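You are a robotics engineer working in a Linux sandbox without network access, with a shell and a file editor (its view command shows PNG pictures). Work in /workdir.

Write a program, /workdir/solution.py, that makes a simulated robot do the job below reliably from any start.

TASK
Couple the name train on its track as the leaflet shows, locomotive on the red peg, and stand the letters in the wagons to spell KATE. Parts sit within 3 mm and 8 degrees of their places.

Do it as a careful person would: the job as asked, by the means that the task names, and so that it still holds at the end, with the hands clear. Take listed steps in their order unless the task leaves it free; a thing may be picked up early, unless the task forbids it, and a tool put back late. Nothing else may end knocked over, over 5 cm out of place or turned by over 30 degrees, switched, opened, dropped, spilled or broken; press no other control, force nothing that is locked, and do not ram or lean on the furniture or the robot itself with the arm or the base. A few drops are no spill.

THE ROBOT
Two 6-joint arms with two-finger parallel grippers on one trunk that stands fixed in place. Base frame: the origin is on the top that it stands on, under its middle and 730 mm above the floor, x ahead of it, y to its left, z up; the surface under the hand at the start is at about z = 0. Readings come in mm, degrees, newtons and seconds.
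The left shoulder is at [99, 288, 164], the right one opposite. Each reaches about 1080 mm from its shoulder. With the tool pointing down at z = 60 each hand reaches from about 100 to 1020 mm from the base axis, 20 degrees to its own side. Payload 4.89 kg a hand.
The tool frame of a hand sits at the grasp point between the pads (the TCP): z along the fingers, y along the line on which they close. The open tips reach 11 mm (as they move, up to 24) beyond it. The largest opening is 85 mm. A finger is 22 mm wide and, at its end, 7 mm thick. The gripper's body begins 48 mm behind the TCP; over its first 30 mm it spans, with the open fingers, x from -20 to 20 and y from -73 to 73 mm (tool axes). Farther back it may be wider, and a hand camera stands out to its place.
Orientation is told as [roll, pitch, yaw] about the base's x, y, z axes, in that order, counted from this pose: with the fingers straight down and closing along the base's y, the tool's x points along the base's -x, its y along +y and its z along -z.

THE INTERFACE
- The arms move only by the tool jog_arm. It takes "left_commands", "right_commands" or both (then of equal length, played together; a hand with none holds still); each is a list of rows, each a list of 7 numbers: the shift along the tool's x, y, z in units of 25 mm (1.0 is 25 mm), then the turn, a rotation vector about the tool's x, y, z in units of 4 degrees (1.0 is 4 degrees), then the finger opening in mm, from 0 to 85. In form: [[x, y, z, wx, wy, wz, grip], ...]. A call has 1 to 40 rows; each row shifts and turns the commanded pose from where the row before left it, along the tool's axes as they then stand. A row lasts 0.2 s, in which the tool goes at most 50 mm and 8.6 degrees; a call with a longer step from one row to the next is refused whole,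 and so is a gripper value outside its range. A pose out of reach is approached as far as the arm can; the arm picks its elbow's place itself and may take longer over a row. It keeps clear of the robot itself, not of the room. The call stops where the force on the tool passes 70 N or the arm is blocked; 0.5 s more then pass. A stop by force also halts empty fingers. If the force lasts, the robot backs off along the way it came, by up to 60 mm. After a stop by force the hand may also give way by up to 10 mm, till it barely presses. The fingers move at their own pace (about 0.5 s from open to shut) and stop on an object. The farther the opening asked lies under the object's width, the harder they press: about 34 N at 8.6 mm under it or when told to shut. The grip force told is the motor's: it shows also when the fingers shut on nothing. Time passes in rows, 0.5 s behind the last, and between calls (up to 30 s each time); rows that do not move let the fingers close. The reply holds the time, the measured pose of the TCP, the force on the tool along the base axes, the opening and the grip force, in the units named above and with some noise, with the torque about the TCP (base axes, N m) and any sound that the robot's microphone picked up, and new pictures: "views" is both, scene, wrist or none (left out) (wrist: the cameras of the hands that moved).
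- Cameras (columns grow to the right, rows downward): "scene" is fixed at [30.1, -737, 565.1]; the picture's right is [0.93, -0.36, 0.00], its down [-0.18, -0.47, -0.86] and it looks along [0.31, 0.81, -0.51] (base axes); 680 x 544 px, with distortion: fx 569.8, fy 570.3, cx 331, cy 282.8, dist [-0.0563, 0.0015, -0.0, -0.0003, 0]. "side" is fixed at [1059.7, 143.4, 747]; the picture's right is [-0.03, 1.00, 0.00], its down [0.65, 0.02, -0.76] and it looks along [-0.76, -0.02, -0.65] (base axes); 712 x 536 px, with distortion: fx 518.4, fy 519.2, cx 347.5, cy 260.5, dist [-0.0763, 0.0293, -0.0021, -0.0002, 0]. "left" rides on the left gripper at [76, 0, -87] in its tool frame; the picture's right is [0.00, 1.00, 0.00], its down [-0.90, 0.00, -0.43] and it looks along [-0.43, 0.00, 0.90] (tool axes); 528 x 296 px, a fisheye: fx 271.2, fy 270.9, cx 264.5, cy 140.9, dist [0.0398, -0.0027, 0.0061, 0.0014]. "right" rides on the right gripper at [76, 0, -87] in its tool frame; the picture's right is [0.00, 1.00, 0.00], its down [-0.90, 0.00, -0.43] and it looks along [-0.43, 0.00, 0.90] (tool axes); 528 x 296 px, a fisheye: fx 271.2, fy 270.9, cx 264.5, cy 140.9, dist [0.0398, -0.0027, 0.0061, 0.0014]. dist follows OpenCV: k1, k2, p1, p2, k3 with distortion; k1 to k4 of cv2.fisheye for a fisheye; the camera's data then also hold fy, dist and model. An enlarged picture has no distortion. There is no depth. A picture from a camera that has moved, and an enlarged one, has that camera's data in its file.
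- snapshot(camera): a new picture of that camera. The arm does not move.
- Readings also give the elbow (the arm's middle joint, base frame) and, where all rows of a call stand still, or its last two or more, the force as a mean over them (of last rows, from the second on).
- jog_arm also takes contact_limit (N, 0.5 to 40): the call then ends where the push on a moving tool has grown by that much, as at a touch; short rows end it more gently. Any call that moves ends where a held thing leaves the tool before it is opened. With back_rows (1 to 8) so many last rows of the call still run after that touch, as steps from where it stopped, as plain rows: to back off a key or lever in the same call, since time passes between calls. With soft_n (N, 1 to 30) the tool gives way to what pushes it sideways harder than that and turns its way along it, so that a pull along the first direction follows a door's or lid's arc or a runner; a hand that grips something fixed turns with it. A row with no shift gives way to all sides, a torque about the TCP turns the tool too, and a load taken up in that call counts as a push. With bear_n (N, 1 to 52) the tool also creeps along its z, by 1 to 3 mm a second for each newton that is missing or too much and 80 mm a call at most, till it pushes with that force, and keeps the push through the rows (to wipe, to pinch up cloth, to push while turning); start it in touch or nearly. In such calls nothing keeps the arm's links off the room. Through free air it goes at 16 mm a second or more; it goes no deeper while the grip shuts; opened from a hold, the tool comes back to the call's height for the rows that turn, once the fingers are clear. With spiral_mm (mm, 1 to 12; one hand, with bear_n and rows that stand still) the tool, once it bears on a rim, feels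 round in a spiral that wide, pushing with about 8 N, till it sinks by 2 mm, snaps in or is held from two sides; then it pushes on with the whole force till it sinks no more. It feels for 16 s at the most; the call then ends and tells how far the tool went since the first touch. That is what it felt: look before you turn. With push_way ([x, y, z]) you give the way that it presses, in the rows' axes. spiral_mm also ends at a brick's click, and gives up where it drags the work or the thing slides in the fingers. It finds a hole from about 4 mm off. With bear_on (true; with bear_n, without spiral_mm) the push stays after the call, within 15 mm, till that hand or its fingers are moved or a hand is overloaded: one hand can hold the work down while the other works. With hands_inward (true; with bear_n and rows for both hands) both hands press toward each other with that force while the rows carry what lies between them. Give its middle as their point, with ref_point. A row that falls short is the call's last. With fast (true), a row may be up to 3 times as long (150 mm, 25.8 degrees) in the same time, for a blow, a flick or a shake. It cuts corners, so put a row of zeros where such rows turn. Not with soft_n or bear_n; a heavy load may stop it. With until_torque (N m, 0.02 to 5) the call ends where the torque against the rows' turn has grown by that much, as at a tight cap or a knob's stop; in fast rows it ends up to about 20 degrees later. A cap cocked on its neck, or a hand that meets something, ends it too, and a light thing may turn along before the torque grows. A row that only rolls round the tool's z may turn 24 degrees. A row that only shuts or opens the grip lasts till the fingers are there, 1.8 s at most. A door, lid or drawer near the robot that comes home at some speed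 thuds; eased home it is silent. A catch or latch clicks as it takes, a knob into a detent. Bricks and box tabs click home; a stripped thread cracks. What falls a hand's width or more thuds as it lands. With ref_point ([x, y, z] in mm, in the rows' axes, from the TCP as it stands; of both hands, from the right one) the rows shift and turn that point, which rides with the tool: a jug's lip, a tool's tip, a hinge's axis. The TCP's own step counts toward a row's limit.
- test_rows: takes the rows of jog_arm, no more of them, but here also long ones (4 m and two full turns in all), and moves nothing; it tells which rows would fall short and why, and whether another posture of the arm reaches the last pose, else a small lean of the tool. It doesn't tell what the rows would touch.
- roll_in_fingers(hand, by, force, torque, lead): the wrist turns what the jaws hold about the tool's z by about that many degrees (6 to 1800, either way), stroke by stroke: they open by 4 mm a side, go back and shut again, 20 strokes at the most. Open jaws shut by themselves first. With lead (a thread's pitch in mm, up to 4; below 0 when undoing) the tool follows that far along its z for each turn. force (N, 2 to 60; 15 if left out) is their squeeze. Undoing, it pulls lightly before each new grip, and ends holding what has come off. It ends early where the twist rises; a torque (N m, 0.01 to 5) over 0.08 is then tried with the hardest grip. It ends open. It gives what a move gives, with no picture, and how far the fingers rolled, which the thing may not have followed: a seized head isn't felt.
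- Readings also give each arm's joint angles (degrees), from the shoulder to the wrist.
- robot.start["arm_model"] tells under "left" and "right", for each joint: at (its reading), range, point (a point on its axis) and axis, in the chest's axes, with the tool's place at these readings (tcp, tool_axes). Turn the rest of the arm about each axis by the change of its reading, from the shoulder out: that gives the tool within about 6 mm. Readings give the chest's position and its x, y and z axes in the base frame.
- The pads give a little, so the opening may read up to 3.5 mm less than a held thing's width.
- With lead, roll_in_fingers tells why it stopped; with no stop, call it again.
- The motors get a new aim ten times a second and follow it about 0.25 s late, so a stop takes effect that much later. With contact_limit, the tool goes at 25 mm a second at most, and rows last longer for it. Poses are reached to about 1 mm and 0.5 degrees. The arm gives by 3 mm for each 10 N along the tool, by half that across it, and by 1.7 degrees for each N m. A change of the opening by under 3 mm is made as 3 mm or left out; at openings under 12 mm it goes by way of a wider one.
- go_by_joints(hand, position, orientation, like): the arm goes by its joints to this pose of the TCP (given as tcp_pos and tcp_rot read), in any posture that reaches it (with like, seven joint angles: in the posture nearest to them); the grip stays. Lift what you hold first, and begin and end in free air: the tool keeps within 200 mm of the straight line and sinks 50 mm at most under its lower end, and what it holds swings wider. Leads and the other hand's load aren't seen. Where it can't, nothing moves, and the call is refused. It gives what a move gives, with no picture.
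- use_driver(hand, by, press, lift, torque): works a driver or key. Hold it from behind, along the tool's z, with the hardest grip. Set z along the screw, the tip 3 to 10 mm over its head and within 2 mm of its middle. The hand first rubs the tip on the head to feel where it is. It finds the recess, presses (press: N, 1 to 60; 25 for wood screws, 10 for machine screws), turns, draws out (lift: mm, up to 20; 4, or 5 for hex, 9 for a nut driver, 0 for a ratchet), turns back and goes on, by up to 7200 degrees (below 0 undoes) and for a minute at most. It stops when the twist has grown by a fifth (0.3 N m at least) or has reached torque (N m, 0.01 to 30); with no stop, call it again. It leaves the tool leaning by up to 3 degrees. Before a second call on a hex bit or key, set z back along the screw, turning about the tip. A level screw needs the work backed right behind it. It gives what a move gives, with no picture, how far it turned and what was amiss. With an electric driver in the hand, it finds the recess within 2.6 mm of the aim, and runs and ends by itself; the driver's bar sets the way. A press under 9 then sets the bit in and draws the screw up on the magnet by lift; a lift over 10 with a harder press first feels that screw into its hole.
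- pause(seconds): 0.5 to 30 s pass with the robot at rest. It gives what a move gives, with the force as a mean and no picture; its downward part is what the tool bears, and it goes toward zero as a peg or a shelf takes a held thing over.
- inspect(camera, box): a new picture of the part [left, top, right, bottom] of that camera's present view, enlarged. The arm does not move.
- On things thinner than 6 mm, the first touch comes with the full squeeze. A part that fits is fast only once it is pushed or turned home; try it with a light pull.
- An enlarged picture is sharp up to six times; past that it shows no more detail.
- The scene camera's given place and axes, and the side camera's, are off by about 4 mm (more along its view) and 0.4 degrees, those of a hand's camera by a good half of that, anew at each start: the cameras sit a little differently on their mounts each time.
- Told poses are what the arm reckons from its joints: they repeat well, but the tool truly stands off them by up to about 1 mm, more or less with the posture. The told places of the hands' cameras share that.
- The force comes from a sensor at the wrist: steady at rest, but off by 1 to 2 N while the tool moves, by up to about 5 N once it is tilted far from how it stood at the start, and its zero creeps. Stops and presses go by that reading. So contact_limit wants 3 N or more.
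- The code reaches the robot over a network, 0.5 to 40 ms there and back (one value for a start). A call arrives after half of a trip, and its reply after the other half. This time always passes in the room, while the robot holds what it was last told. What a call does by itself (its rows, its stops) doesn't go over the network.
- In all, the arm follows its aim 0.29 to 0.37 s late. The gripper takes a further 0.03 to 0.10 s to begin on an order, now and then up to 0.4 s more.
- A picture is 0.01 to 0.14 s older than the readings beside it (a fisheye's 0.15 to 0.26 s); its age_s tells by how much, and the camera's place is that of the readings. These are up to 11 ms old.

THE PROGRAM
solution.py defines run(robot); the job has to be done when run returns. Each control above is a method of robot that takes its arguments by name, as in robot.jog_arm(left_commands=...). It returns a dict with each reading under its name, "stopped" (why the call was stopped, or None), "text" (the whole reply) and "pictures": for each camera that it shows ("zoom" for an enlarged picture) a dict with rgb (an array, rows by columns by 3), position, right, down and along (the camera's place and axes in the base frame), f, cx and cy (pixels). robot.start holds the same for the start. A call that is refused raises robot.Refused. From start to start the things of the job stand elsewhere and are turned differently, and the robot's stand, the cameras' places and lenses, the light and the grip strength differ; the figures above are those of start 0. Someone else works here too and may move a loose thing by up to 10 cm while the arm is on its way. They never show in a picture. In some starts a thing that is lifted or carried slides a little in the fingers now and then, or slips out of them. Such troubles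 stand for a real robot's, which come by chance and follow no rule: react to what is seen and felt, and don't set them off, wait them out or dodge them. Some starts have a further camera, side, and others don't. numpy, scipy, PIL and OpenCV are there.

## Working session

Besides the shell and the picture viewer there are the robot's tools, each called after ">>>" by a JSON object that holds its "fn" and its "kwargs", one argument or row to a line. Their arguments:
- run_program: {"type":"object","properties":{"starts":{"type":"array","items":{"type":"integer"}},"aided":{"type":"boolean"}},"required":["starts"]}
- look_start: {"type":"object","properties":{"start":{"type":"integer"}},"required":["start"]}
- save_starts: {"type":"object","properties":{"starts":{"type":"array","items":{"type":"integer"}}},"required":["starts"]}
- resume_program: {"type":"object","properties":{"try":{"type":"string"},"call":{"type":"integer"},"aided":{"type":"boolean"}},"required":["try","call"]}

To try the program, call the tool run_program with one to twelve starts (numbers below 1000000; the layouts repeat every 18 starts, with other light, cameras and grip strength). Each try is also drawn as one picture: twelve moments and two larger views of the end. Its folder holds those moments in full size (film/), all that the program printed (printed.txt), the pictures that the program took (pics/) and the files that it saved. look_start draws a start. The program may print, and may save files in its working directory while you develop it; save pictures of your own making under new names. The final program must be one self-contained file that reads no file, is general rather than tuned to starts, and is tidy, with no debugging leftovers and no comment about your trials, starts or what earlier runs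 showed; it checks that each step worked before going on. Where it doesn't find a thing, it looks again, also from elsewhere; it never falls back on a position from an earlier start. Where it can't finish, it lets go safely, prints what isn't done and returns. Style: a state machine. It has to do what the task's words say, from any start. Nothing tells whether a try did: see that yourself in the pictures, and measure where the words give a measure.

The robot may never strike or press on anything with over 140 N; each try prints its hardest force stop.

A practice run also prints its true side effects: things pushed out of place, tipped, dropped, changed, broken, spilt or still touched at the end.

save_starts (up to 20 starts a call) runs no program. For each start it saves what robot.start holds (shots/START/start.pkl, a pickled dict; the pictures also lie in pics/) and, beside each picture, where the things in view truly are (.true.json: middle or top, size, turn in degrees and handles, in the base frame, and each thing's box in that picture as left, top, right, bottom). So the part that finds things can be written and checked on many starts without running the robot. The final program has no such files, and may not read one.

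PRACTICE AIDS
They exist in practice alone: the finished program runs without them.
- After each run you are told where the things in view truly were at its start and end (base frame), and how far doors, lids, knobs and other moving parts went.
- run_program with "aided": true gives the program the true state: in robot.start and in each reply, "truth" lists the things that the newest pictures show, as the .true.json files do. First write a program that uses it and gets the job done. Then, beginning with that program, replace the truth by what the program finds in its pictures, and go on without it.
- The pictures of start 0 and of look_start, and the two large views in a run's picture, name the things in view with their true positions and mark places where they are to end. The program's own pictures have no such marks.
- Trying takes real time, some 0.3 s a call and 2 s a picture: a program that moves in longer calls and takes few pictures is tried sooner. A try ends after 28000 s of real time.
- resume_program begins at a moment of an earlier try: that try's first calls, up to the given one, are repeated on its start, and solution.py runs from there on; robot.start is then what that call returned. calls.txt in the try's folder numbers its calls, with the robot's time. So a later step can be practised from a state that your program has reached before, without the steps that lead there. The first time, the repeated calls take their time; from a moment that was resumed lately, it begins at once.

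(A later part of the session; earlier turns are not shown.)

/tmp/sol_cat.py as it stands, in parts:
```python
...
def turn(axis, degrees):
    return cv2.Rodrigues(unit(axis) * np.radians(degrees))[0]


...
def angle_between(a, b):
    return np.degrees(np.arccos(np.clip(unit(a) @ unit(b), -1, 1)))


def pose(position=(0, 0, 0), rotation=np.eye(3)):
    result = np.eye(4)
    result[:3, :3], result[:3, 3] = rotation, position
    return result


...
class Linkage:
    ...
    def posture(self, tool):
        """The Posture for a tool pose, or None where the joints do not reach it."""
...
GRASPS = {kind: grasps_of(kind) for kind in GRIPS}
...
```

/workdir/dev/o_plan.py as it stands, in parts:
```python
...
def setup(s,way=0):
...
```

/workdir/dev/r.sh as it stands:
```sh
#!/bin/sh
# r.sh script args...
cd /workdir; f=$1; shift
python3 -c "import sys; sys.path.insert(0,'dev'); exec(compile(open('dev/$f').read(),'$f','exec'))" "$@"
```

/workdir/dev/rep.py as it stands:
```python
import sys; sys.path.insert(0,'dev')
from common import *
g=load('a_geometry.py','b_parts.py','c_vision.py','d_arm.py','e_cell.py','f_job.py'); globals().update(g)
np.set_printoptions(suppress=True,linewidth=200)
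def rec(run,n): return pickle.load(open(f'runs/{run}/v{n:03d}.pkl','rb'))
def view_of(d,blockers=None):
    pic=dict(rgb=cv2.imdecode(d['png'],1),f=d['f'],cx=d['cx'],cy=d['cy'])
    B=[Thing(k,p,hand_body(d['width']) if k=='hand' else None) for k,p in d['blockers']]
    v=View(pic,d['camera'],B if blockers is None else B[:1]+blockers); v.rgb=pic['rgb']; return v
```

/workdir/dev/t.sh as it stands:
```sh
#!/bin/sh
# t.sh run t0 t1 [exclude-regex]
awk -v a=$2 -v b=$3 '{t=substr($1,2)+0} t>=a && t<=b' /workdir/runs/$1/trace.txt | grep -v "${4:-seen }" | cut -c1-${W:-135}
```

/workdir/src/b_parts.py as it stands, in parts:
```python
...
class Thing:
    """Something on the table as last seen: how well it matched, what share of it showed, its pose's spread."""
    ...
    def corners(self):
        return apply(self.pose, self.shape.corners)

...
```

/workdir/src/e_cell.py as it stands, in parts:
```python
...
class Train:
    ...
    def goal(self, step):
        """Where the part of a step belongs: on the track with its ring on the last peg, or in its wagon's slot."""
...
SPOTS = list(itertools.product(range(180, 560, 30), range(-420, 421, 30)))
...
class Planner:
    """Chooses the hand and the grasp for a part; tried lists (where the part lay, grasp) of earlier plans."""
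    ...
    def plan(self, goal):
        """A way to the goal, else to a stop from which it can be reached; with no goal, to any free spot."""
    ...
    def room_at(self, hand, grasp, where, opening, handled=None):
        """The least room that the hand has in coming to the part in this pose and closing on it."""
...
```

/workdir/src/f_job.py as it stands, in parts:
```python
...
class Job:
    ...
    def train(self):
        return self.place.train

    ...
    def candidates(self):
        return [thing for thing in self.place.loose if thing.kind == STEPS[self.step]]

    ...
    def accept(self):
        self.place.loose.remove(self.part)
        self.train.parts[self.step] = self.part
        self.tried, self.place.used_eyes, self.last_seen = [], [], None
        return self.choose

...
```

```bash
cd /workdir; ls runs | grep 011; cat runs/011_start51/printed.txt; W=170 dev/t.sh 011_start51 110 560 'seen \|fit \|find \|view '
```

```text
011_start36
011_start37
011_start39
011_start40
011_start44
011_start51
[143] recover step 0: the arm was stopped on its way
[172] set_down step 0: the arm was stopped on its way
[174] recover step 0: the arm was stopped on its way
[198] set_down step 0: the arm was stopped on its way
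[328] practice let go of wagon at [284.1, 80.7, 181.6]
[335] recover step 2: the arm was stopped on its way
[374] set_down step 2: the arm was stopped on its way
[412] set_down step 2: the arm was stopped on its way
[457] set_down step 2: the arm was stopped on its way
[497] set_down step 2: the arm was stopped on its way
[547] set_down step 2: the arm was stopped on its way
[588] practice let go of wagon at [359.1, 65.2, 144.6]
[592] recover step 2: the arm was stopped on its way
[634] set_down step 2: the arm was stopped on its way
[674] set_down step 2: the arm was stopped on its way
[765] set_down step 3: 
[806] set_down step 3: 
[854] set_down step 3: 
dev abort
end t=870 calls=475 views=92 real=2778 cpu=93 tries=[1, 4, 1, 10, 3] placed=3 rss=160
[115]   travel left [293. 149. 148.] tilt 7 True
[120]   travel left [301. 145. 148.] tilt 7 True
[120]   mount left 4 [ 0.19  1.11  4.15 -0.01  0.04  0.02] [-1.9 -0.2 -0.2] track [302.3  10.7  17.2] yaw -88.7 tilt 0.0
[120] CHOOSE step None call 67 
[120] EXAMINE step 0 call 67 locomotive [491.7 297.9  31.8] yaw 94.1 tilt 0.2
[125]   travel left [427. 316. 204.] tilt 19 True
[125] MAKE_PLAN step 0 call 70 locomotive [490.4 300.6  28.4] yaw 93.6 tilt 0.3
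[125] PICK step 0 call 71 left w23.2 o45.2 cost 0.0 z [ 0.  0. -1.] x [-1.  0.  0.] stop None
[133]   travel left [491. 295. 101.] tilt 0 True
[135]   feel left to [490.7 294.7  81. ] off [ 0.  -0.3  0.1] F [0.6, -0.4, -0.1]
[139]   feel left to [490.8 294.6  46. ] off [ 0.9 -0.2  0.8] F [0.0, 0.0, -0.2]
[140]   grip 0 -> 22.7 F [0.0, 0.0, -0.2]
[142]   feel left to [491.6 294.5  60.7] off [ 0.  -0.1  0.2] F [0.4, -0.3, -1.1]
[142] PUT_IN_PLACE step 0 call 78 
[143]   STOPPED stopped in row 5 (left hand): the held thing left the tool; the commanded pose is now the measured one
[143] RECOVER step 0 call 80 the arm was stopped on its way
[146] LOOK_ROUND step 0 call 82 
[149]   travel left [491. 207. 361.] tilt 5 True
[150]   grip 85 -> 85.0 F [0.3, -0.1, -1.3]
[150] CHOOSE step 0 call 86 
[150] EXAMINE step 0 call 86 locomotive [462.  249.2  24.7] yaw 105.2 tilt 86.2
[154]   travel left [462. 182. 197.] tilt 19 True
[154] MAKE_PLAN step 0 call 89 locomotive [461.4 250.3  23.2] yaw 105.4 tilt 85.2
[154] PICK step 0 call 90 left w57 o79 cost 8.0 z [0. 1. 0.] x [1. 0. 0.] stop [357. 279.  20.]
[162]   travel left [464. 263. 100.] tilt 9 True
[164]   feel left to [462.7 264.7  80.6] off [ 0.3 -0.1 -0.3] F [0.4, 0.8, 0.3]
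[168]   feel left to [458.7 268.   46. ] off [ 0.5 -0.2 -0.2] F [0.2, 0.7, 0.5]
[170]   grip 0 -> 56.9 F [0.1, 0.9, 0.6]
[172]   feel left to [458.7 268.   60. ] off [ 0.3 -0.3  0.3] F [0.1, 0.7, -0.7]
[172] SET_DOWN step 0 call 97 the arm was stopped on its way
[174]   STOPPED stopped in row 4 (left hand): the held thing left the tool; the commanded pose is now the measured one
[174] RECOVER step 0 call 99 the arm was stopped on its way
[176] LOOK_ROUND step 0 call 101 
[179]   travel left [415. 343. 361.] tilt 5 True
[180]   grip 85 -> 85.0 F [0.9, -0.6, -0.3]
[180] CHOOSE step 0 call 105 
[180] EXAMINE step 0 call 105 locomotive [484.1 269.9  22. ] yaw 104.1 tilt 82.0
[184]   travel left [451. 328. 194.] tilt 19 True
[184] MAKE_PLAN step 0 call 108 locomotive [483.9 269.2  21.8] yaw 104.0 tilt 81.8
[184] PICK step 0 call 109 left w57 o79 cost 8.0 z [0. 1. 0.] x [1. 0. 0.] stop [357. 278.  20.]
[188]   travel left [489. 292.  96.] tilt 8 True
[190]   feel left to [486.4 291.2  76.4] off [-0.   0.4  0.1] F [0.5, 0.6, 0.8]
[194]   feel left to [481.6 290.1  41.8] off [ 0.2 -0.2  0.4] F [0.3, 1.0, 0.6]
[196]   grip 0 -> 56.9 F [0.5, 0.9, 0.6]
[198]   feel left to [481.6 290.1  55.8] off [ 0.2 -0.   0.6] F [0.5, 0.7, 0.1]
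[198] SET_DOWN step 0 call 116 the arm was stopped on its way
[202]   travel left [323. 290.  74.] tilt 6 True
[204]   feel left to [322.7 289.5  54.6] off [ 0.7 -0.5 -0.9] F [0.0, -0.6, -1.7]
[206]   STOPPED stopped in row 6 (left hand): the force on the tool changed by as much as was asked; the commanded pose now lies on the row's line, as far along as th
[206]   feel left to [322.7 289.5  34.6] off [ 0.7 -0.4 14.5] F [0.0, 0.4, -1.0]
[207]   grip 67 -> 67.7 F [0.0, 0.0, -0.5]
[210]   feel left to [318.8 288.   98.9] off [ 0.2  0.5 -0.5] F [-0.4, -0.7, -1.2]
[210] CHOOSE step 0 call 123 
[210] EXAMINE step 0 call 123 locomotive [330.7 269.6  29.1] yaw 104.0 tilt 95.9
[213]   travel left [273. 303. 201.] tilt 19 True
[214]   grip 85 -> 85.0 F [0.2, -1.1, -1.5]
[214] MAKE_PLAN step 0 call 127 locomotive [330.7 269.9  28.3] yaw 103.9 tilt 95.9
[221]   travel left [125. 150. 650.] tilt 0 True
[221] PICK step 0 call 130 right w64.2 o85.0 cost 5.0 z [ 0.    0.71 -0.71] x [ 0.   -0.71 -0.71] stop None
[227]   travel right [272. 256.  73.] tilt 51 True
[229]   feel right to [287.5 259.8  59.5] off [-0.7 -0.1 -0.1] F [0.1, -0.7, -0.8]
[233]   feel right to [314.  266.3  37.6] off [-0.9 -0.4 -0.3] F [-0.3, -0.7, -0.2]
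[235]   grip 0 -> 64.8 F [0.1, -0.9, -0.6]
[237]   feel right to [313.2 265.9  51.3] off [-0.1 -0.2  0.9] F [-0.1, -0.5, -1.9]
[237] PUT_IN_PLACE step 0 call 137 
[245]   travel right [288. 129.  95.] tilt 45 True
[248]   feel right to [288.8 127.3  70.1] off [-0.6  0.9 -0.9] F [0.0, -0.6, -0.9]
[250]   feel right to [288.9 134.3  69.8] off [ 0.6 -0.3  0.6] F [0.0, -1.0, -0.9]
[251]   feel right to [288.1 134.2  69. ] off [ 0.5 -0.4  0.8] F [0.2, -0.9, -0.8]
[255]   feel right to [288.6 133.8  55.2] off [0.3 0.3 2. ] F [-0.4, -1.5, 4.9]
[255]   home? True locomotive [ 0.31 -0.2   0.58 -0.02  0.   -0.03]
[255] LET_GO step 0 call 148 
[257]   grip 74 -> 74.5 F [-0.4, -0.1, 0.2]
[260]   feel right to [253.3 133.   92.4] off [ 0.4  0.6 -2.5] F [0.1, -0.3, -0.4]
[260]   home? True locomotive [ 0.17  0.32  0.33 -0.27 -0.09 -0.47]
[260] ACCEPT step 0 call 151 
[260] CHOOSE step 0 call 151 
[260] EXAMINE step 1 call 151 wagon [165.3  87.8  16.6] yaw -18.5 tilt 1.7
[263]   travel right [110.  54. 186.] tilt 19 True
[264]   grip 85 -> 85.0 F [0.4, 0.0, -0.7]
[264] MAKE_PLAN step 1 call 155 wagon [165.2  89.5  14.2] yaw -19.1 tilt 0.4
[270]   travel right [ 125. -150.  650.] tilt 0 True
[270] PICK step 1 call 158 left w26 o48 cost 0.0 z [ 0.  0. -1.] x [-1.  0.  0.] stop None
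[275]   travel left [166.  90.  98.] tilt 0 True
[277]   feel left to [166.5  88.9  78.9] off [-0.1 -0.5  0.7] F [0.4, 0.3, 0.2]
[281]   feel left to [166.5  88.8  43.9] off [ 0.1 -0.9 -0.7] F [0.2, 0.5, -0.1]
[282]   grip 0 -> 25.9 F [0.6, 0.3, 0.5]
[284]   feel left to [166.6  88.   57.2] off [-0.4  0.   0.3] F [0.4, 0.3, -0.8]
[284] PUT_IN_PLACE step 1 call 165 
[288]   travel left [301.  57.  94.] tilt 0 True
[291]   feel left to [301.4  56.7  66.7] off [-0.3  0.5  0.6] F [-0.2, -0.3, -0.4]
[293]   feel left to [301.4  62.4  66.3] off [-0.1  0.3  0.9] F [0.6, 0.0, -0.2]
[297]   feel left to [301.2  62.7  52.4] off [0.  0.1 2.2] F [-1.3, 1.4, 6.0]
[297]   home? True wagon [0.19 0.2  0.59 0.32 0.03 0.2 ]
[297] LET_GO step 1 call 174 
[299]   grip 36 -> 35.6 F [0.6, 0.0, 0.3]
[302]   feel left to [301.1  62.5 104.5] off [-0.1  0.4 -2.1] F [-0.2, 0.4, -0.6]
[302]   home? True wagon [ 0.    0.01  0.53  0.   -0.03  0.13]
[302] ACCEPT step 1 call 177 
[302] CHOOSE step 1 call 177 
[302] EXAMINE step 2 call 177 wagon [172.8 304.9  22.5] yaw 85.7 tilt 19.6
[306]   travel left [275. 205. 139.] tilt 53 True
[307]   grip 85 -> 85.0 F [0.4, 3.6, 2.1]
[307] MAKE_PLAN step 2 call 181 wagon [174.5 304.8  19.6] yaw 84.9 tilt 21.1
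[312]   travel left [125. 150. 650.] tilt 0 True
[312] PICK step 2 call 184 right w26 o48 cost 1.2 z [ 0.26  0.   -0.97] x [-0.97  0.   -0.26] stop None
[319]   travel right [143. 288.  97.] tilt 26 True
[321]   feel right to [150.5 292.3  79.8] off [ 0.1  0.2 -0.1] F [0.0, -0.9, -0.8]
[325]   feel right to [163.4 300.3  48.3] off [-0.8 -0.3 -0. ] F [-0.1, -0.9, -0.5]
[326]   grip 0 -> 25.9 F [-0.2, -0.7, -0.5]
[328]   feel right to [163.4 300.3  62.3] off [-0.2 -0.4 -0. ] F [0.3, -0.7, -2.0]
[328] PUT_IN_PLACE step 2 call 191 
[335]   STOPPED practice: let go
[335] RECOVER step 2 call 193 the arm was stopped on its way
[337] LOOK_ROUND step 2 call 195 
[340]   travel right [197.  81. 357.] tilt 5 True
[342]   grip 85 -> 85.0 F [0.3, -0.3, -0.7]
[342] INSPECT step 2 call 199 
[346]   travel right [291. 151. 147.] tilt 7 True
[349]   travel right [253. 118. 193.] tilt 18 True
[349]   home? True locomotive [-0.16  0.49  0.08 -0.38  0.17  0.02]
[351]   travel right [253.  46. 180.] tilt 18 True
[351]   home? True wagon [-0.32 -0.02  0.11 -0.2  -0.03  0.08]
[351] CHOOSE step 2 call 208 
[351] EXAMINE step 2 call 208 wagon [182.7  65.9  18.5] yaw -139.9 tilt 112.8
[354]   travel right [127.  34. 188.] tilt 19 True
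[354] MAKE_PLAN step 2 call 211 wagon [183.7  66.   17.5] yaw -140.0 tilt 113.3
[360]   travel right [ 125. -150.  650.] tilt 0 True
[360] PICK step 2 call 214 left w73.9 o85.0 cost 5.0 z [0.   0.71 0.71] x [ 0.    0.71 -0.71] stop [170. -50.  23.]
[364]   travel left [167.  87.  79.] tilt 22 True
[366]   feel left to [171.3  81.2  61.5] off [-0.3  0.4 -0. ] F [0.6, -1.0, -0.6]
[370]   feel left to [179.7  71.   29.1] off [-0.6  0.4  0.7] F [0.5, -0.9, -0.5]
[372]   grip 0 -> 73.4 F [0.3, -0.3, 3.4]
[374]   feel left to [179.1  71.4  43.7] off [-0.4  0.1 -0.5] F [0.2, -0.9, -1.0]
[374] SET_DOWN step 2 call 221 the arm was stopped on its way
[377]   travel left [175. -54.  65.] tilt 28 True
[380]   feel left to [174.7 -53.8  45.9] off [-0.3  0.2  0.2] F [0.5, -1.4, -0.4]
[384]   STOPPED stopped in row 18 (left hand): the force on the tool changed by as much as was asked; the commanded pose now lies on the row's line, as far along as t
[384]   feel left to [174.7 -53.8  25.9] off [ 0.1 -0.3  4.1] F [0.5, -1.3, 0.6]
[385]   grip 83 -> 83.5 F [0.6, -1.7, 0.0]
[388]   feel left to [159.7 -36.2  74.2] off [ 0.3 -0.4 -0.6] F [0.5, -1.7, -0.8]
[388] CHOOSE step 2 call 228 
[388] EXAMINE step 2 call 228 wagon [180.2 -60.3  19.4] yaw -140.1 tilt 106.5
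[390]   travel left [147.  -2. 191.] tilt 19 True
[391]   grip 85 -> 83.5 F [0.3, -0.6, -0.8]
[391] MAKE_PLAN step 2 call 232 wagon [181.4 -61.6  19. ] yaw -140.0 tilt 112.6
[398]   travel left [125. 150. 650.] tilt 0 True
[398] PICK step 2 call 235 right w73.9 o85.0 cost 5.0 z [0.   0.71 0.71] x [ 0.   -0.71  0.71] stop [180. 164.  23.]
[402]   travel right [164. -40.  80.] tilt 22 True
[405]   feel right to [168.4 -46.8  61.7] off [-0.2 -0.1 -0.3] F [-0.8, 0.7, 0.5]
[408]   feel right to [176.6 -56.9  29.2] off [ 0.2  0.2 -0.6] F [-0.5, 0.4, 0.8]
[410]   grip 0 -> 73.4 F [-0.6, 0.5, 1.3]
[412]   feel right to [176.6 -56.9  43.2] off [-0.1  0.4  0. ] F [-0.4, 0.3, 0.3]
[412] SET_DOWN step 2 call 242 the arm was stopped on its way
[416]   travel right [181. 158.  65.] tilt 28 True
[418]   feel right to [180.7 159.5  45. ] off [-0.   0.8 -0.5] F [-0.9, 1.0, 0.9]
[423]   STOPPED stopped in row 18 (right hand): the force on the tool changed by as much as was asked; the commanded pose now lies on the row's line, as far along as 
[423]   feel right to [180.7 159.5  25. ] off [-0.  -0.3  3.5] F [-0.7, 1.2, 1.8]
[424]   grip 83 -> 83.2 F [-0.7, 1.1, 1.2]
[427]   feel right to [181.9 183.4  72.2] off [-0.2 -0.8 -0.4] F [-0.4, 0.9, 0.7]
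[427] CHOOSE step 2 call 249 
[427] EXAMINE step 2 call 249 wagon [180.  149.6  18.8] yaw 175.1 tilt 106.5
[432]   travel right [ 125. -150.  650.] tilt 0 True
[436]   travel left [122. 183. 191.] tilt 19 True
[436] MAKE_PLAN step 2 call 254 wagon [179.8 147.8  17.8] yaw 175.3 tilt 113.1
[442]   travel left [125. 150. 650.] tilt 0 True
[442] PICK step 2 call 257 right w73.9 o85.0 cost 5.0 z [0.   0.71 0.71] x [ 0.   -0.71  0.71] stop [180. -16.  23.]
[447]   travel right [182. 175.  79.] tilt 22 True
[449]   feel right to [181.6 167.8  61.4] off [ 0.  -0.3 -0.3] F [-0.8, 1.3, 1.1]
[453]   feel right to [180.4 154.8  28.9] off [ 0.3 -0.2 -0.3] F [-0.4, 0.9, 1.2]
[455]   grip 0 -> 73.4 F [-0.5, 1.0, 1.3]
[457]   feel right to [180.4 154.8  42.9] off [ 0.6 -0.3 -0.6] F [-0.6, 0.7, 0.1]
[457] SET_DOWN step 2 call 264 the arm was stopped on its way
[460]   travel right [181. -22.  65.] tilt 28 True
[463]   feel right to [180.7 -21.9  45.2] off [-0.3  0.   0.6] F [-0.9, 1.0, 1.0]
[467]   STOPPED stopped in row 18 (right hand): the force on the tool changed by as much as was asked; the commanded pose now lies on the row's line, as far along as 
[467]   feel right to [180.7 -21.9  25.2] off [0.3 1.3 3.2] F [-0.4, 1.2, 1.6]
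[468]   grip 83 -> 83.5 F [-0.6, 0.9, 1.2]
[471]   feel right to [182.7   3.   72.4] off [-0.4 -0.8 -0.9] F [-0.4, 0.9, 0.7]
[471] CHOOSE step 2 call 271 
[471] EXAMINE step 2 call 271 wagon [180.3 -28.7  18.5] yaw 175.4 tilt 106.7
[475]   travel right [148. -84. 188.] tilt 19 True
[475]   grip 85 -> 83.5 F [0.4, 0.2, -1.1]
[475] MAKE_PLAN step 2 call 275 wagon [179.5 -30.1  17.7] yaw 175.2 tilt 112.8
[482]   travel right [ 125. -150.  650.] tilt 0 True
[482] PICK step 2 call 278 left w73.9 o85.0 cost 5.0 z [0.   0.71 0.71] x [ 0.   -0.71  0.71] stop [ 166. -120.   23.]
[488]   travel left [182.  -3.  79.] tilt 22 True
[490]   feel left to [182.4 -10.8  61.8] off [ 0.2  0.2 -0.4] F [1.1, 0.4, 1.4]
[494]   feel left to [181.3 -23.8  29.3] off [ 0.6 -0.2  0.4] F [1.1, 0.3, 1.4]
[495]   grip 0 -> 73.4 F [0.6, 0.4, 2.2]
[497]   feel left to [181.3 -23.8  43.3] off [ 0.6  0.2 -0.5] F [0.8, 0.3, 1.0]
[497] SET_DOWN step 2 call 285 the arm was stopped on its way
[509]   travel left [ 172. -119.   65.] tilt 28 True
[511]   feel left to [ 172.  -119.5   45.4] off [-1.5  0.7 -0.5] F [0.3, -1.7, -2.8]
[515]   STOPPED stopped in row 16 (left hand): the force on the tool changed by as much as was asked; the commanded pose now lies on the row's line, as far along as t
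[515]   feel left to [ 172.  -119.5   25.4] off [0.  0.6 4. ] F [-0.1, -1.9, -1.8]
[516]   grip 83 -> 83.5 F [0.0, -2.1, -2.0]
[518]   feel left to [ 148.6 -116.8   73.5] off [ 18.3  -1.8 -33.1] F [0.1, -1.3, -3.2]
[518] CHOOSE step 2 call 293 
[518] EXAMINE step 2 call 293 wagon [ 180.  -119.4   19.3] yaw -94.8 tilt 106.9
[522]   travel left [238. -86. 191.] tilt 19 True
[522]   grip 85 -> 83.5 F [0.9, 1.5, 1.6]
[522] MAKE_PLAN step 2 call 297 wagon [ 182.2 -119.4   18.3] yaw -94.6 tilt 113.0
[531]   travel left [125. 150. 650.] tilt 0 True
[531] PICK step 2 call 300 right w73.9 o85.0 cost 5.0 z [0.   0.71 0.71] x [ 0.   -0.71  0.71] stop [180. 164.  23.]
[537]   travel right [ 155. -117.   80.] tilt 22 True
[539]   feel right to [ 161.9 -117.5   60.7] off [-0.4  0.3  0.1] F [-0.4, 0.1, 0.7]
[544]   feel right to [ 174.9 -118.6   28.2] off [-1.3  0.1  0.2] F [-0.1, 0.0, 0.3]
[545]   grip 0 -> 73.4 F [-0.2, -0.1, 0.9]
[547]   feel right to [ 173.6 -118.6   42.5] off [-0.1  0.4 -0.1] F [0.1, -0.3, -1.1]
[547] SET_DOWN step 2 call 307 the arm was stopped on its way
[553]   travel right [181. 158.  65.] tilt 28 True
[555]   feel right to [180.8 159.4  45.7] off [-0.4  0.3  0.3] F [-0.8, 1.2, 1.3]
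[559]   STOPPED stopped in row 18 (right hand): the force on the tool changed by as much as was asked; the commanded pose now lies on the row's line, as far along as 
[559]   feel right to [180.8 159.4  25.7] off [0.2 0.3 2.8] F [-0.9, 1.1, 1.9]
[560]   grip 83 -> 83.5 F [-1.0, 1.2, 1.8]
```

```bash
cd /workdir; cat dev/o_fall.py; cat dev/common.py; cat dev/o_grasp.py;  W=170 dev/t.sh 011_start51 560 900 'seen \|fit \|find \|view \|feel \|travel' | head -70
```

```text
from o_plan import *
import os; ONLY=eval(os.environ.get("ONLY","()"))
rng=np.random.default_rng(int(sys.argv[1])); bad=0
for it in range(int(sys.argv[2])):
    s=int(rng.integers(18)); job=setup(s,s); P=job.place; step=int(rng.integers(9))
    for k in range(step):
        job.step=k; job.part=min(job.candidates(),key=job.awkwardness); job.part.pose=job.train.goal(k); job.accept()
    job.step=step; part=job.part=min(job.candidates(),key=job.awkwardness); a,b=part.middle,job.train.goal(step)[:3,3]
    while True:
        up=part.shape.rests[rng.integers(1,len(part.shape.rests))]; R=turn(Z,rng.uniform(0,360))@swing(up,Z)
        c=a+(b-a)*rng.uniform(0,1)+rng.normal(0,35,3); c[2]=0
        part.pose=pose(c-R@part.shape.middle,R); part.pose[2,3]-=part.corners[:,2].min()
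        if all(t.room_to(part.balls)>0 for t in P.fixtures+P.loose if t is not part) and np.linalg.norm(c[:2]-(99,288))>130 and np.linalg.norm(c[:2]-(99,-288))>130: break
    if ONLY and it not in ONLY: continue
    out=[f'{it} L{s} st{step} {part.kind} {part.middle.round()} tilt{part.tilt:.0f}']; t0=time.time(); ok=False
    for rep in range(5):
        n=len(Planner(P,part,[]).picks(part.pose,part)); st=job.make_plan()
        if st!=job.pick:
            out.append(f'FAIL picks {n} rooms '+' '.join(f'{t.kind}:{t.room_to(part.balls):.0f}' for t in P.fixtures+P.loose if t is not part and t.room_to(part.balls)<40)); break
        G=job.plan.grasp; out.append(f"{job.plan.hand.side[0]}{G.width:.0f}({n})")
        if job.plan.stop is None: ok=True; break
        part.pose=job.plan.stop; out[-1]+=f'>{part.tilt:.0f}'
    bad+=not ok
    if not ok or time.time()-t0>8 or len(sys.argv)>3: print(f'{time.time()-t0:.0f}s',*out,flush=True)
print('bad',bad)
import sys, pickle, json, glob, time
sys.path.insert(0, 'dev')
from mont import mont
def load(*names):
    g = {}
    import types
    m = types.ModuleType('sol'); sys.modules['sol'] = m
    src = ''.join(open(f'src/{n}').read() for n in names)
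    open('/tmp/sol_cat.py', 'w').write(src)
    exec(compile(src, '/tmp/sol_cat.py', 'exec'), m.__dict__)
    return {k: v for k, v in m.__dict__.items() if not k.startswith('__')}
def truth(s):
    things = {}
    for f in glob.glob(f'shots/{s % 18}/pics/*.true.json'):
        for t in json.load(open(f))['things']:
            things[(t['name'], tuple(t['centre']))] = t
    return list(things.values())
import numpy as np, cv2
def cam_of(p):
    from scipy.spatial.transform import Rotation
    T = np.eye(4); T[:3, :3] = Rotation.from_matrix(np.array([p['right'], p['down'], p['along']]).T).as_matrix(); T[:3, 3] = p['position']; return T
def overlay(g, view, things, k=2, texts=None, rgb=None):
    im = cv2.resize((view.image if rgb is None else rgb).clip(0, 255).astype(np.uint8), None, fx=k, fy=k, interpolation=cv2.INTER_CUBIC)
    for i, t in enumerate(things):
        e = t.shape.edges_from(g['apply'](g['inverse'](t.pose), view.eye))
        P = g['apply'](t.pose, t.shape.edges[e]); uv = view.project(P); sh = view.shows(P, but=t)
        for u, s in zip(uv, sh):
            if np.abs(u).max() < 3000: cv2.circle(im, tuple(((u + .5) * k * 16 - 8).astype(int)), 14, (255, 0, 255) if s else (0, 120, 255), -1, cv2.LINE_AA, 4)
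        if texts is not None:
            u = (view.project(g['apply'](t.pose, t.shape.landmark)) * k).clip(30, 528 * k - 90).astype(int)
            cv2.putText(im, texts[i], tuple(u + [-30, 50]), 0, 0.45 * k, (255, 255, 0), 2)
    return im
NAMES = {'wagon': 'toy wagon', 'locomotive': 'toy locomotive', 'track': 'train track', 'leaflet': 'name train leaflet', 'K': 'red letter', 'A': 'yellow letter', 'T': 'green letter', 'E': 'purple letter', 'L': 'teal letter', 'N': 'pink letter'}
from rep import *
def sdf(shape,tool,P): return shape.distance(apply(tool,P))
for kind in sys.argv[1:]:
    shape=SHAPES[kind]; seen=set()
    for g in GRASPS[kind]:
        if g.opening<min(g.width+22,85) or g.tool[1,2]>1e-6 or g.tool[:3,1].sum()<0: continue
        key=tuple(g.tool.round(3).ravel())
        if key in seen: continue
        seen.add(key)
        tip=finger_reach(g.width); xs=np.arange(-11,11.1,0.5); zs=tip-np.arange(0,38,0.5); out=[]; cs=[]
        for side in (-1,1):
            for h in np.arange(42.5,0,-0.25):
                P=np.vstack([box(xs,(side*h,),zs)]+[box((-11,0,11),(side*(h+t),),zs[::2]) for t in (3,7)]+[box(xs[::2],(side*(h+t),),(tip,)) for t in (3,7)])
                d=sdf(shape,g.tool,P)
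                if h<=g.width/2+5.6 and d.min()<0: break
            C=P[d<0.35]; c=apply(g.tool,C); cs.append(c.mean(0))
            out.append(f'{h:.1f} n{len(C)} c{c.mean(0).round(0)}')
        room=[]
        for op in (min(g.width+22,85),min(g.width+11,85)):
            t=finger_reach(op); P=np.vstack([box(np.linspace(-11,11,12),s*(op/2+np.array([0,3.5,7.5])),t-np.arange(0,60,1.5)) for s in (-1,1)])
            room.append(round(float(sdf(shape,g.tool,P).min()),1))
        body=carried(g.tool,np.vstack([PALM_BALLS,finger_balls(g.width)[finger_balls(g.width)[:,3]>4]])); br=(shape.distance(body[:,:3])-body[:,3]).min()
        tips=carried(g.tool,finger_balls(g.width)); cor=apply(g.tool,box((-11,11),(-g.width/2-7,g.width/2+7),(tip,)))
        clear=[f'{(cor@up).min()-(shape.corners@up).min():.1f}/{(tips[:,:3]@up-tips[:,3]).min()-(shape.corners@up).min():.1f}@{angle_between(g.tool[:3,2],-up):.0f}' for up in shape.rests if angle_between(g.tool[:3,2],-up)<=64]
        print(kind[:2],g.width,g.tool[:3,2].round(2),'|',*out,'| room',room,f'body {br:.0f} floor',*clear)
[560]   grip 83 -> 83.5 F [-1.0, 1.2, 1.8]
[563] CHOOSE step 2 call 314 
[563] EXAMINE step 2 call 314 wagon [421.1 338.5  27.4] yaw -71.1 tilt 0.7
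[573] MAKE_PLAN step 2 call 319 wagon [420.9 338.2  27.4] yaw -71.2 tilt 0.1
[573] PICK step 2 call 320 left w26 o48 cost 0.0 z [ 0.  0. -1.] x [-1.  0.  0.] stop None
[586]   grip 0 -> 25.9 F [0.0, 0.4, 0.0]
[588] PUT_IN_PLACE step 2 call 327 
[592]   STOPPED practice: let go
[592] RECOVER step 2 call 329 the arm was stopped on its way
[595] LOOK_ROUND step 2 call 331 
[599]   grip 85 -> 85.0 F [0.3, -0.2, -0.1]
[599] INSPECT step 2 call 335 
[606]   home? True locomotive [ 0.02  0.31 -0.21  0.19  0.37 -0.28]
[609]   home? True wagon [ 0.09  0.1   0.07  0.1  -0.13  0.25]
[609] CHOOSE step 2 call 344 
[609] EXAMINE step 2 call 344 wagon [368.4 183.4  18.7] yaw 66.9 tilt 112.8
[612] MAKE_PLAN step 2 call 347 wagon [368.7 182.6  17.5] yaw 66.9 tilt 113.2
[619] PICK step 2 call 350 right w73.9 o85.0 cost 5.8 z [ 0.   -0.82  0.57] x [ 0.   -0.57 -0.82] stop [316. 266.  23.]
[632]   grip 0 -> 73.4 F [0.3, -0.2, 2.8]
[634] SET_DOWN step 2 call 357 the arm was stopped on its way
[642]   STOPPED stopped in row 8 (right hand): the force on the tool changed by as much as was asked; the commanded pose now lies on the row's line, as far along as t
[643]   grip 83 -> 83.5 F [-0.4, 0.4, 0.2]
[646] CHOOSE step 2 call 364 
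[646] EXAMINE step 2 call 364 wagon [330.6 270.3  30.3] yaw 111.6 tilt 106.8
[656] MAKE_PLAN step 2 call 369 wagon [332.1 271.1  30.4] yaw 112.2 tilt 112.7
[656]   unreachable left [159. -37.  40.] left hand would fall short: row 36, 37, 38, 39, 40 (row 36: the arm would meet the robot's body; short by 19.0
[656]   unreachable left [159. -37.  40.] left hand would fall short: row 36, 37, 38, 39, 40 (row 36: the arm would meet the robot's body; short by 19.0
[656] PICK step 2 call 372 left w46 o68 cost 5.3 z [ 0.   -0.75 -0.66] x [ 0.    0.66 -0.75] stop [179. -30.  -0.]
[672]   grip 0 -> 46.1 F [3.4, 3.5, 6.2]
[674] SET_DOWN step 2 call 379 the arm was stopped on its way
[688]   STOPPED stopped in row 16 (left hand): the force on the tool changed by as much as was asked; the commanded pose now lies on the row's line, as far along as t
[689]   grip 56 -> 56.9 F [-0.6, 0.0, -3.0]
[692] CHOOSE step 2 call 386 
[692] EXAMINE step 2 call 386 wagon [179.8 -30.6  15.5] yaw 156.7 tilt 0.1
[696]   grip 85 -> 85.0 F [-0.5, 0.2, -2.4]
[696] MAKE_PLAN step 2 call 390 wagon [180.  -30.4  15.4] yaw 156.9 tilt 0.5
[696] PICK step 2 call 391 left w26 o48 cost 0.0 z [ 0.  0. -1.] x [-1.  0.  0.] stop None
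[718]   grip 0 -> 25.9 F [0.0, 0.2, -0.2]
[720] PUT_IN_PLACE step 2 call 399 
[734]   home? True wagon [ 0.11 -0.13  0.71  0.07 -0.06  0.16]
[734] LET_GO step 2 call 408 
[735]   grip 36 -> 35.6 F [0.0, 0.6, 0.0]
[738]   home? True wagon [ 0.03 -0.15  0.49  0.14 -0.08  0.15]
[738] ACCEPT step 2 call 411 
[738] CHOOSE step 2 call 411 
[738] EXAMINE step 3 call 411 wagon [180.1 150.3  18. ] yaw 175.3 tilt 106.9
[744]   grip 85 -> 85.0 F [0.2, -1.5, -1.5]
[744] MAKE_PLAN step 3 call 415 wagon [179.8 148.2  17.6] yaw 175.5 tilt 113.1
[750] PICK step 3 call 418 right w73.9 o85.0 cost 5.0 z [0.   0.71 0.71] x [ 0.   -0.71  0.71] stop [180. -16.  23.]
[763]   grip 0 -> 73.4 F [-0.5, 1.5, 0.9]
[765] SET_DOWN step 3 call 425 
[775]   STOPPED stopped in row 18 (right hand): the force on the tool changed by as much as was asked; the commanded pose now lies on the row's line, as far along as 
[776]   grip 83 -> 83.5 F [-0.5, 1.8, 1.4]
[780] CHOOSE step 3 call 432 
[780] EXAMINE step 3 call 432 wagon [180.4 -28.9  18.4] yaw 175.6 tilt 106.8
[784]   grip 85 -> 83.5 F [0.4, -0.2, -1.1]
[784] MAKE_PLAN step 3 call 436 wagon [179.7 -30.7  17.7] yaw 175.3 tilt 112.9
[790] PICK step 3 call 439 left w73.9 o85.0 cost 5.0 z [0.   0.71 0.71] x [ 0.   -0.71  0.71] stop [ 166. -120.   23.]
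[804]   grip 0 -> 73.4 F [0.2, 1.2, 1.4]
[806] SET_DOWN step 3 call 446 
[825]   grip 83 -> 83.5 F [0.0, -1.4, -2.3]
[826] CHOOSE step 3 call 454 
[826] EXAMINE step 3 call 454 wagon [ 178.7 -120.1   21.2] yaw -94.8 tilt 106.4
[831]   grip 85 -> 83.5 F [1.0, 1.6, 1.7]
[831] MAKE_PLAN step 3 call 458 wagon [ 179.5 -121.6   17.9] yaw -97.7 tilt 115.3
[839] PICK step 3 call 461 right w73.9 o85.0 cost 5.0 z [0.   0.71 0.71] x [ 0.   -0.71  0.71] stop [181. 164.  23.]
[852]   grip 0 -> 73.4 F [-0.1, 0.2, -0.1]
[854] SET_DOWN step 3 call 468 
[866]   STOPPED stopped in row 18 (right hand): the force on the tool changed by as much as was asked; the commanded pose now lies on the row's line, as far along as 
[867]   grip 83 -> 83.5 F [-1.0, 1.4, 1.3]
```

```bash
cd /workdir; cat dev/o_plan.py; cat > dev/x.py <<'E'
from o_plan import *
job=setup(51%18,51); P=job.place
for k in range(2):
    job.step=k; job.part=min(job.candidates(),key=job.awkwardness); job.part.pose=job.train.goal(k); job.accept()
job.step=2; part=job.part=min(job.candidates(),key=job.awkwardness)
for c,yaw in (((180,148,0),175),((180,-30,0),175),((183,66,0),-140)):
    R=turn(Z,yaw)@turn(X,-113)
    part.pose=pose(c-R@part.shape.middle,R); part.pose[2,3]-=part.corners[:,2].min()
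    pl=Planner(P,part,[])
    print(c)
    for h in P.hands:
        for g in GRASPS['wagon']:
            if g.width==46 and g.opening==68 and angle_between((part.pose@g.tool)[:3,2],-Z)<66:
                tool=part.pose@g.tool
                print(h.side,g.tool[:3,2].round(2),g.tool[:3,0].round(2),round(angle_between(tool[:3,2],-Z)),h.linkage.posture(tool) is not None, round(pl.room_at(h,g,part.pose,g.opening,part),1))
E
dev/r.sh x.py
```

```text
import sys; sys.path.insert(0,'dev')
from common import *
g=load('a_geometry.py','b_parts.py','c_vision.py','d_arm.py','e_cell.py','f_job.py'); globals().update(g)
np.set_printoptions(suppress=True,linewidth=200)
KIND={v:k for k,v in NAMES.items()}
class Fake:
    class Refused(Exception): pass
    def __init__(s,n): s.start=pickle.load(open(f'shots/{n}/start.pkl','rb'))
    def test_rows(s,**k): return dict(text='every row is in reach')
def thing_of(t,way=0):
    k=KIND[t['name']]; R=turn(Z,t['yaw'])
    if t['tilt']>60: R=R@turn(X,t['tilt']*(1 if way%2 else -1))
    elif t['tilt']>2: R=R@turn(turn(Z,90*way)@X,t['tilt'])
    th=Thing(k,pose(np.array(t['centre'])-R@SHAPES[k].middle,R)); th.merit=0.7
    if k in HITCH and t['tilt']>2: th.pose[2,3]-=th.corners[:,2].min()
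    return th
def setup(s,way=0):
    job=Job(Fake(s)); P=job.place
    for h in P.hands: h.tool=h.aim=h.rest.copy()
    for t in truth(s):
        if t['name'] not in KIND: continue
        th=thing_of(t,way)
        if th.kind=='track': th.pose[2,3]=0; P.train=Train(th)
        elif th.kind=='leaflet': P.leaflet=th
        else: P.loose.append(th)
    P.clutter={s:0.0 for s in SPOTS}
    return job
if __name__=='__main__':
  for s in map(int,sys.argv[1:]):
    job=setup(s,s); P=job.place; out=[]; t0=time.time()
    for step in range(9):
        job.step=step
        if not job.candidates(): out.append(STEPS[step]+' missing'); continue
        job.part=min(job.candidates(),key=job.awkwardness)
        for rep in range(3):
            n=len(Planner(P,job.part,[]).picks(job.part.pose,job.part)); st=job.make_plan()
            if st!=job.pick: out.append(f'FAIL{step} {job.part.middle.round()} picks {n}'); break
            G=job.plan.grasp
            out.append(f"{STEPS[step][0]}:{job.plan.hand.side[0]}{G.cost:.1f}({n})"+('' if job.plan.stop is None else f'>{job.plan.stop[:2,3].round()}'))
            if job.plan.stop is None: break
            job.part.pose=job.plan.stop
        job.part.pose=job.train.goal(step); job.accept()
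    print(s,f'{time.time()-t0:.0f}s',*out)
(180, 148, 0)
left [ 0.    0.75 -0.66] [-0.    0.66  0.75] 64 True -inf
left [ 0.    0.75 -0.66] [ 0.   -0.66 -0.75] 64 True -inf
left [ 0.    0.84 -0.54] [-0.    0.54  0.84] 56 True -19.2
left [ 0.    0.84 -0.54] [ 0.   -0.54 -0.84] 56 True 15.6
left [0. 1. 0.] [0. 0. 1.] 23 True 31.0
left [0. 1. 0.] [ 0.  0. -1.] 23 True 31.0
right [ 0.    0.75 -0.66] [-0.    0.66  0.75] 64 True -inf
right [ 0.    0.75 -0.66] [ 0.   -0.66 -0.75] 64 True -inf
right [ 0.    0.84 -0.54] [-0.    0.54  0.84] 56 True -19.2
right [ 0.    0.84 -0.54] [ 0.   -0.54 -0.84] 56 True 15.6
right [0. 1. 0.] [0. 0. 1.] 23 True 31.0
right [0. 1. 0.] [ 0.  0. -1.] 23 True 31.0
(180, -30, 0)
left [ 0.    0.75 -0.66] [-0.    0.66  0.75] 64 True -inf
left [ 0.    0.75 -0.66] [ 0.   -0.66 -0.75] 64 True -inf
left [ 0.    0.84 -0.54] [-0.    0.54  0.84] 56 True -19.2
left [ 0.    0.84 -0.54] [ 0.   -0.54 -0.84] 56 True 11.1
left [0. 1. 0.] [0. 0. 1.] 23 True 31.0
left [0. 1. 0.] [ 0.  0. -1.] 23 True 31.0
right [ 0.    0.75 -0.66] [-0.    0.66  0.75] 64 False -inf
right [ 0.    0.75 -0.66] [ 0.   -0.66 -0.75] 64 False -inf
right [ 0.    0.84 -0.54] [-0.    0.54  0.84] 56 False -inf
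right [ 0.    0.84 -0.54] [ 0.   -0.54 -0.84] 56 False -inf
right [0. 1. 0.] [0. 0. 1.] 23 True 31.0
right [0. 1. 0.] [ 0.  0. -1.] 23 True 31.0
(183, 66, 0)
left [ 0.    0.75 -0.66] [-0.    0.66  0.75] 64 False -inf
left [ 0.    0.75 -0.66] [ 0.   -0.66 -0.75] 64 True -6.1
left [ 0.    0.84 -0.54] [-0.    0.54  0.84] 56 False -inf
left [ 0.    0.84 -0.54] [ 0.   -0.54 -0.84] 56 True 4.7
left [0. 1. 0.] [0. 0. 1.] 23 False -inf
left [0. 1. 0.] [ 0.  0. -1.] 23 True 30.4
right [ 0.    0.75 -0.66] [-0.    0.66  0.75] 64 True -40.0
right [ 0.    0.75 -0.66] [ 0.   -0.66 -0.75] 64 True -6.1
right [ 0.    0.84 -0.54] [-0.    0.54  0.84] 56 True -22.8
right [ 0.    0.84 -0.54] [ 0.   -0.54 -0.84] 56 True 4.7
right [0. 1. 0.] [0. 0. 1.] 23 True 30.4
right [0. 1. 0.] [ 0.  0. -1.] 23 True 30.4
```

```bash
cd /workdir; cat > dev/x.py <<'E'
from o_plan import *
job=setup(51%18,51); P=job.place
for k in range(2):
    job.step=k; job.part=min(job.candidates(),key=job.awkwardness); job.part.pose=job.train.goal(k); job.accept()
job.step=2; part=job.part=min(job.candidates(),key=job.awkwardness)
P.clutter={s:0.0 for s in SPOTS if s[0]==180}
for c,yaw in (((180,148,0),175),((180,-30,0),175),((183,66,0),-140)):
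    R=turn(Z,yaw)@turn(X,113)
    part.pose=pose(c-R@part.shape.middle,R); part.pose[2,3]-=part.corners[:,2].min()
    pl=Planner(P,part,[])
    print(c, part.middle)
    for h in P.hands:
        for g in GRASPS['wagon']:
            if g.width==46 and g.opening==68 and angle_between((part.pose@g.tool)[:3,2],-Z)<66:
                tool=part.pose@g.tool
                print(h.side,g.tool[:3,2].round(2),g.tool[:3,0].round(2),round(angle_between(tool[:3,2],-Z)),h.linkage.posture(tool) is not None, round(pl.room_at(h,g,part.pose,g.opening,part),1))
    p=pl.plan(job.train.goal(2)); print(p and (p.hand.side,p.grasp.width,p.grasp.tool[:3,2].round(2),p.stop is not None and Thing('wagon',p.stop).tilt), [(h.side,g.width,n) for (h,g),n in pl.dead_ends.items()])
E
dev/r.sh x.py
```

```text
(180, 148, 0) [180.         148.          17.81776174]
left [ 0.   -0.75 -0.66] [ 0.    0.66 -0.75] 64 False -inf
left [ 0.   -0.75 -0.66] [ 0.   -0.66  0.75] 64 False -inf
left [ 0.   -0.84 -0.54] [ 0.    0.54 -0.84] 56 False -inf
left [ 0.   -0.84 -0.54] [ 0.   -0.54  0.84] 56 False -inf
left [ 0. -1.  0.] [ 0.  0. -1.] 23 False -inf
left [ 0. -1.  0.] [-0.  0.  1.] 23 False -inf
right [ 0.   -0.75 -0.66] [ 0.    0.66 -0.75] 64 True -inf
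right [ 0.   -0.75 -0.66] [ 0.   -0.66  0.75] 64 False -inf
right [ 0.   -0.84 -0.54] [ 0.    0.54 -0.84] 56 True 13.5
right [ 0.   -0.84 -0.54] [ 0.   -0.54  0.84] 56 False -inf
right [ 0. -1.  0.] [ 0.  0. -1.] 23 True 31.0
right [ 0. -1.  0.] [-0.  0.  1.] 23 True 31.0
('left', 73.9, array([ 0.  , -0.71,  0.71]), np.float64(106.69924423399364)) []
(180, -30, 0) [180.         -30.          17.81776174]
left [ 0.   -0.75 -0.66] [ 0.    0.66 -0.75] 64 True -inf
left [ 0.   -0.75 -0.66] [ 0.   -0.66  0.75] 64 True -inf
left [ 0.   -0.84 -0.54] [ 0.    0.54 -0.84] 56 True -4.4
left [ 0.   -0.84 -0.54] [ 0.   -0.54  0.84] 56 True -19.2
left [ 0. -1.  0.] [ 0.  0. -1.] 23 True 31.0
left [ 0. -1.  0.] [-0.  0.  1.] 23 True 31.0
right [ 0.   -0.75 -0.66] [ 0.    0.66 -0.75] 64 True -inf
right [ 0.   -0.75 -0.66] [ 0.   -0.66  0.75] 64 False -inf
right [ 0.   -0.84 -0.54] [ 0.    0.54 -0.84] 56 True 15.6
right [ 0.   -0.84 -0.54] [ 0.   -0.54  0.84] 56 True -19.2
right [ 0. -1.  0.] [ 0.  0. -1.] 23 True 31.0
right [ 0. -1.  0.] [-0.  0.  1.] 23 True 31.0
('left', 73.9, array([ 0.  , -0.71,  0.71]), np.float64(106.69924423399364)) []
(183, 66, 0) [183.          66.          17.81776174]
left [ 0.   -0.75 -0.66] [ 0.    0.66 -0.75] 64 False -inf
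left [ 0.   -0.75 -0.66] [ 0.   -0.66  0.75] 64 False -inf
left [ 0.   -0.84 -0.54] [ 0.    0.54 -0.84] 56 False -inf
left [ 0.   -0.84 -0.54] [ 0.   -0.54  0.84] 56 False -inf
left [ 0. -1.  0.] [ 0.  0. -1.] 23 False -inf
left [ 0. -1.  0.] [-0.  0.  1.] 23 True 8.4
right [ 0.   -0.75 -0.66] [ 0.    0.66 -0.75] 64 True -46.0
right [ 0.   -0.75 -0.66] [ 0.   -0.66  0.75] 64 True -46.0
right [ 0.   -0.84 -0.54] [ 0.    0.54 -0.84] 56 True -30.3
right [ 0.   -0.84 -0.54] [ 0.   -0.54  0.84] 56 True -30.3
right [ 0. -1.  0.] [ 0.  0. -1.] 23 True 31.0
right [ 0. -1.  0.] [-0.  0.  1.] 23 True 31.0
('left', 73.9, array([ 0.  , -0.71,  0.71]), np.float64(106.69924423399365)) []
```

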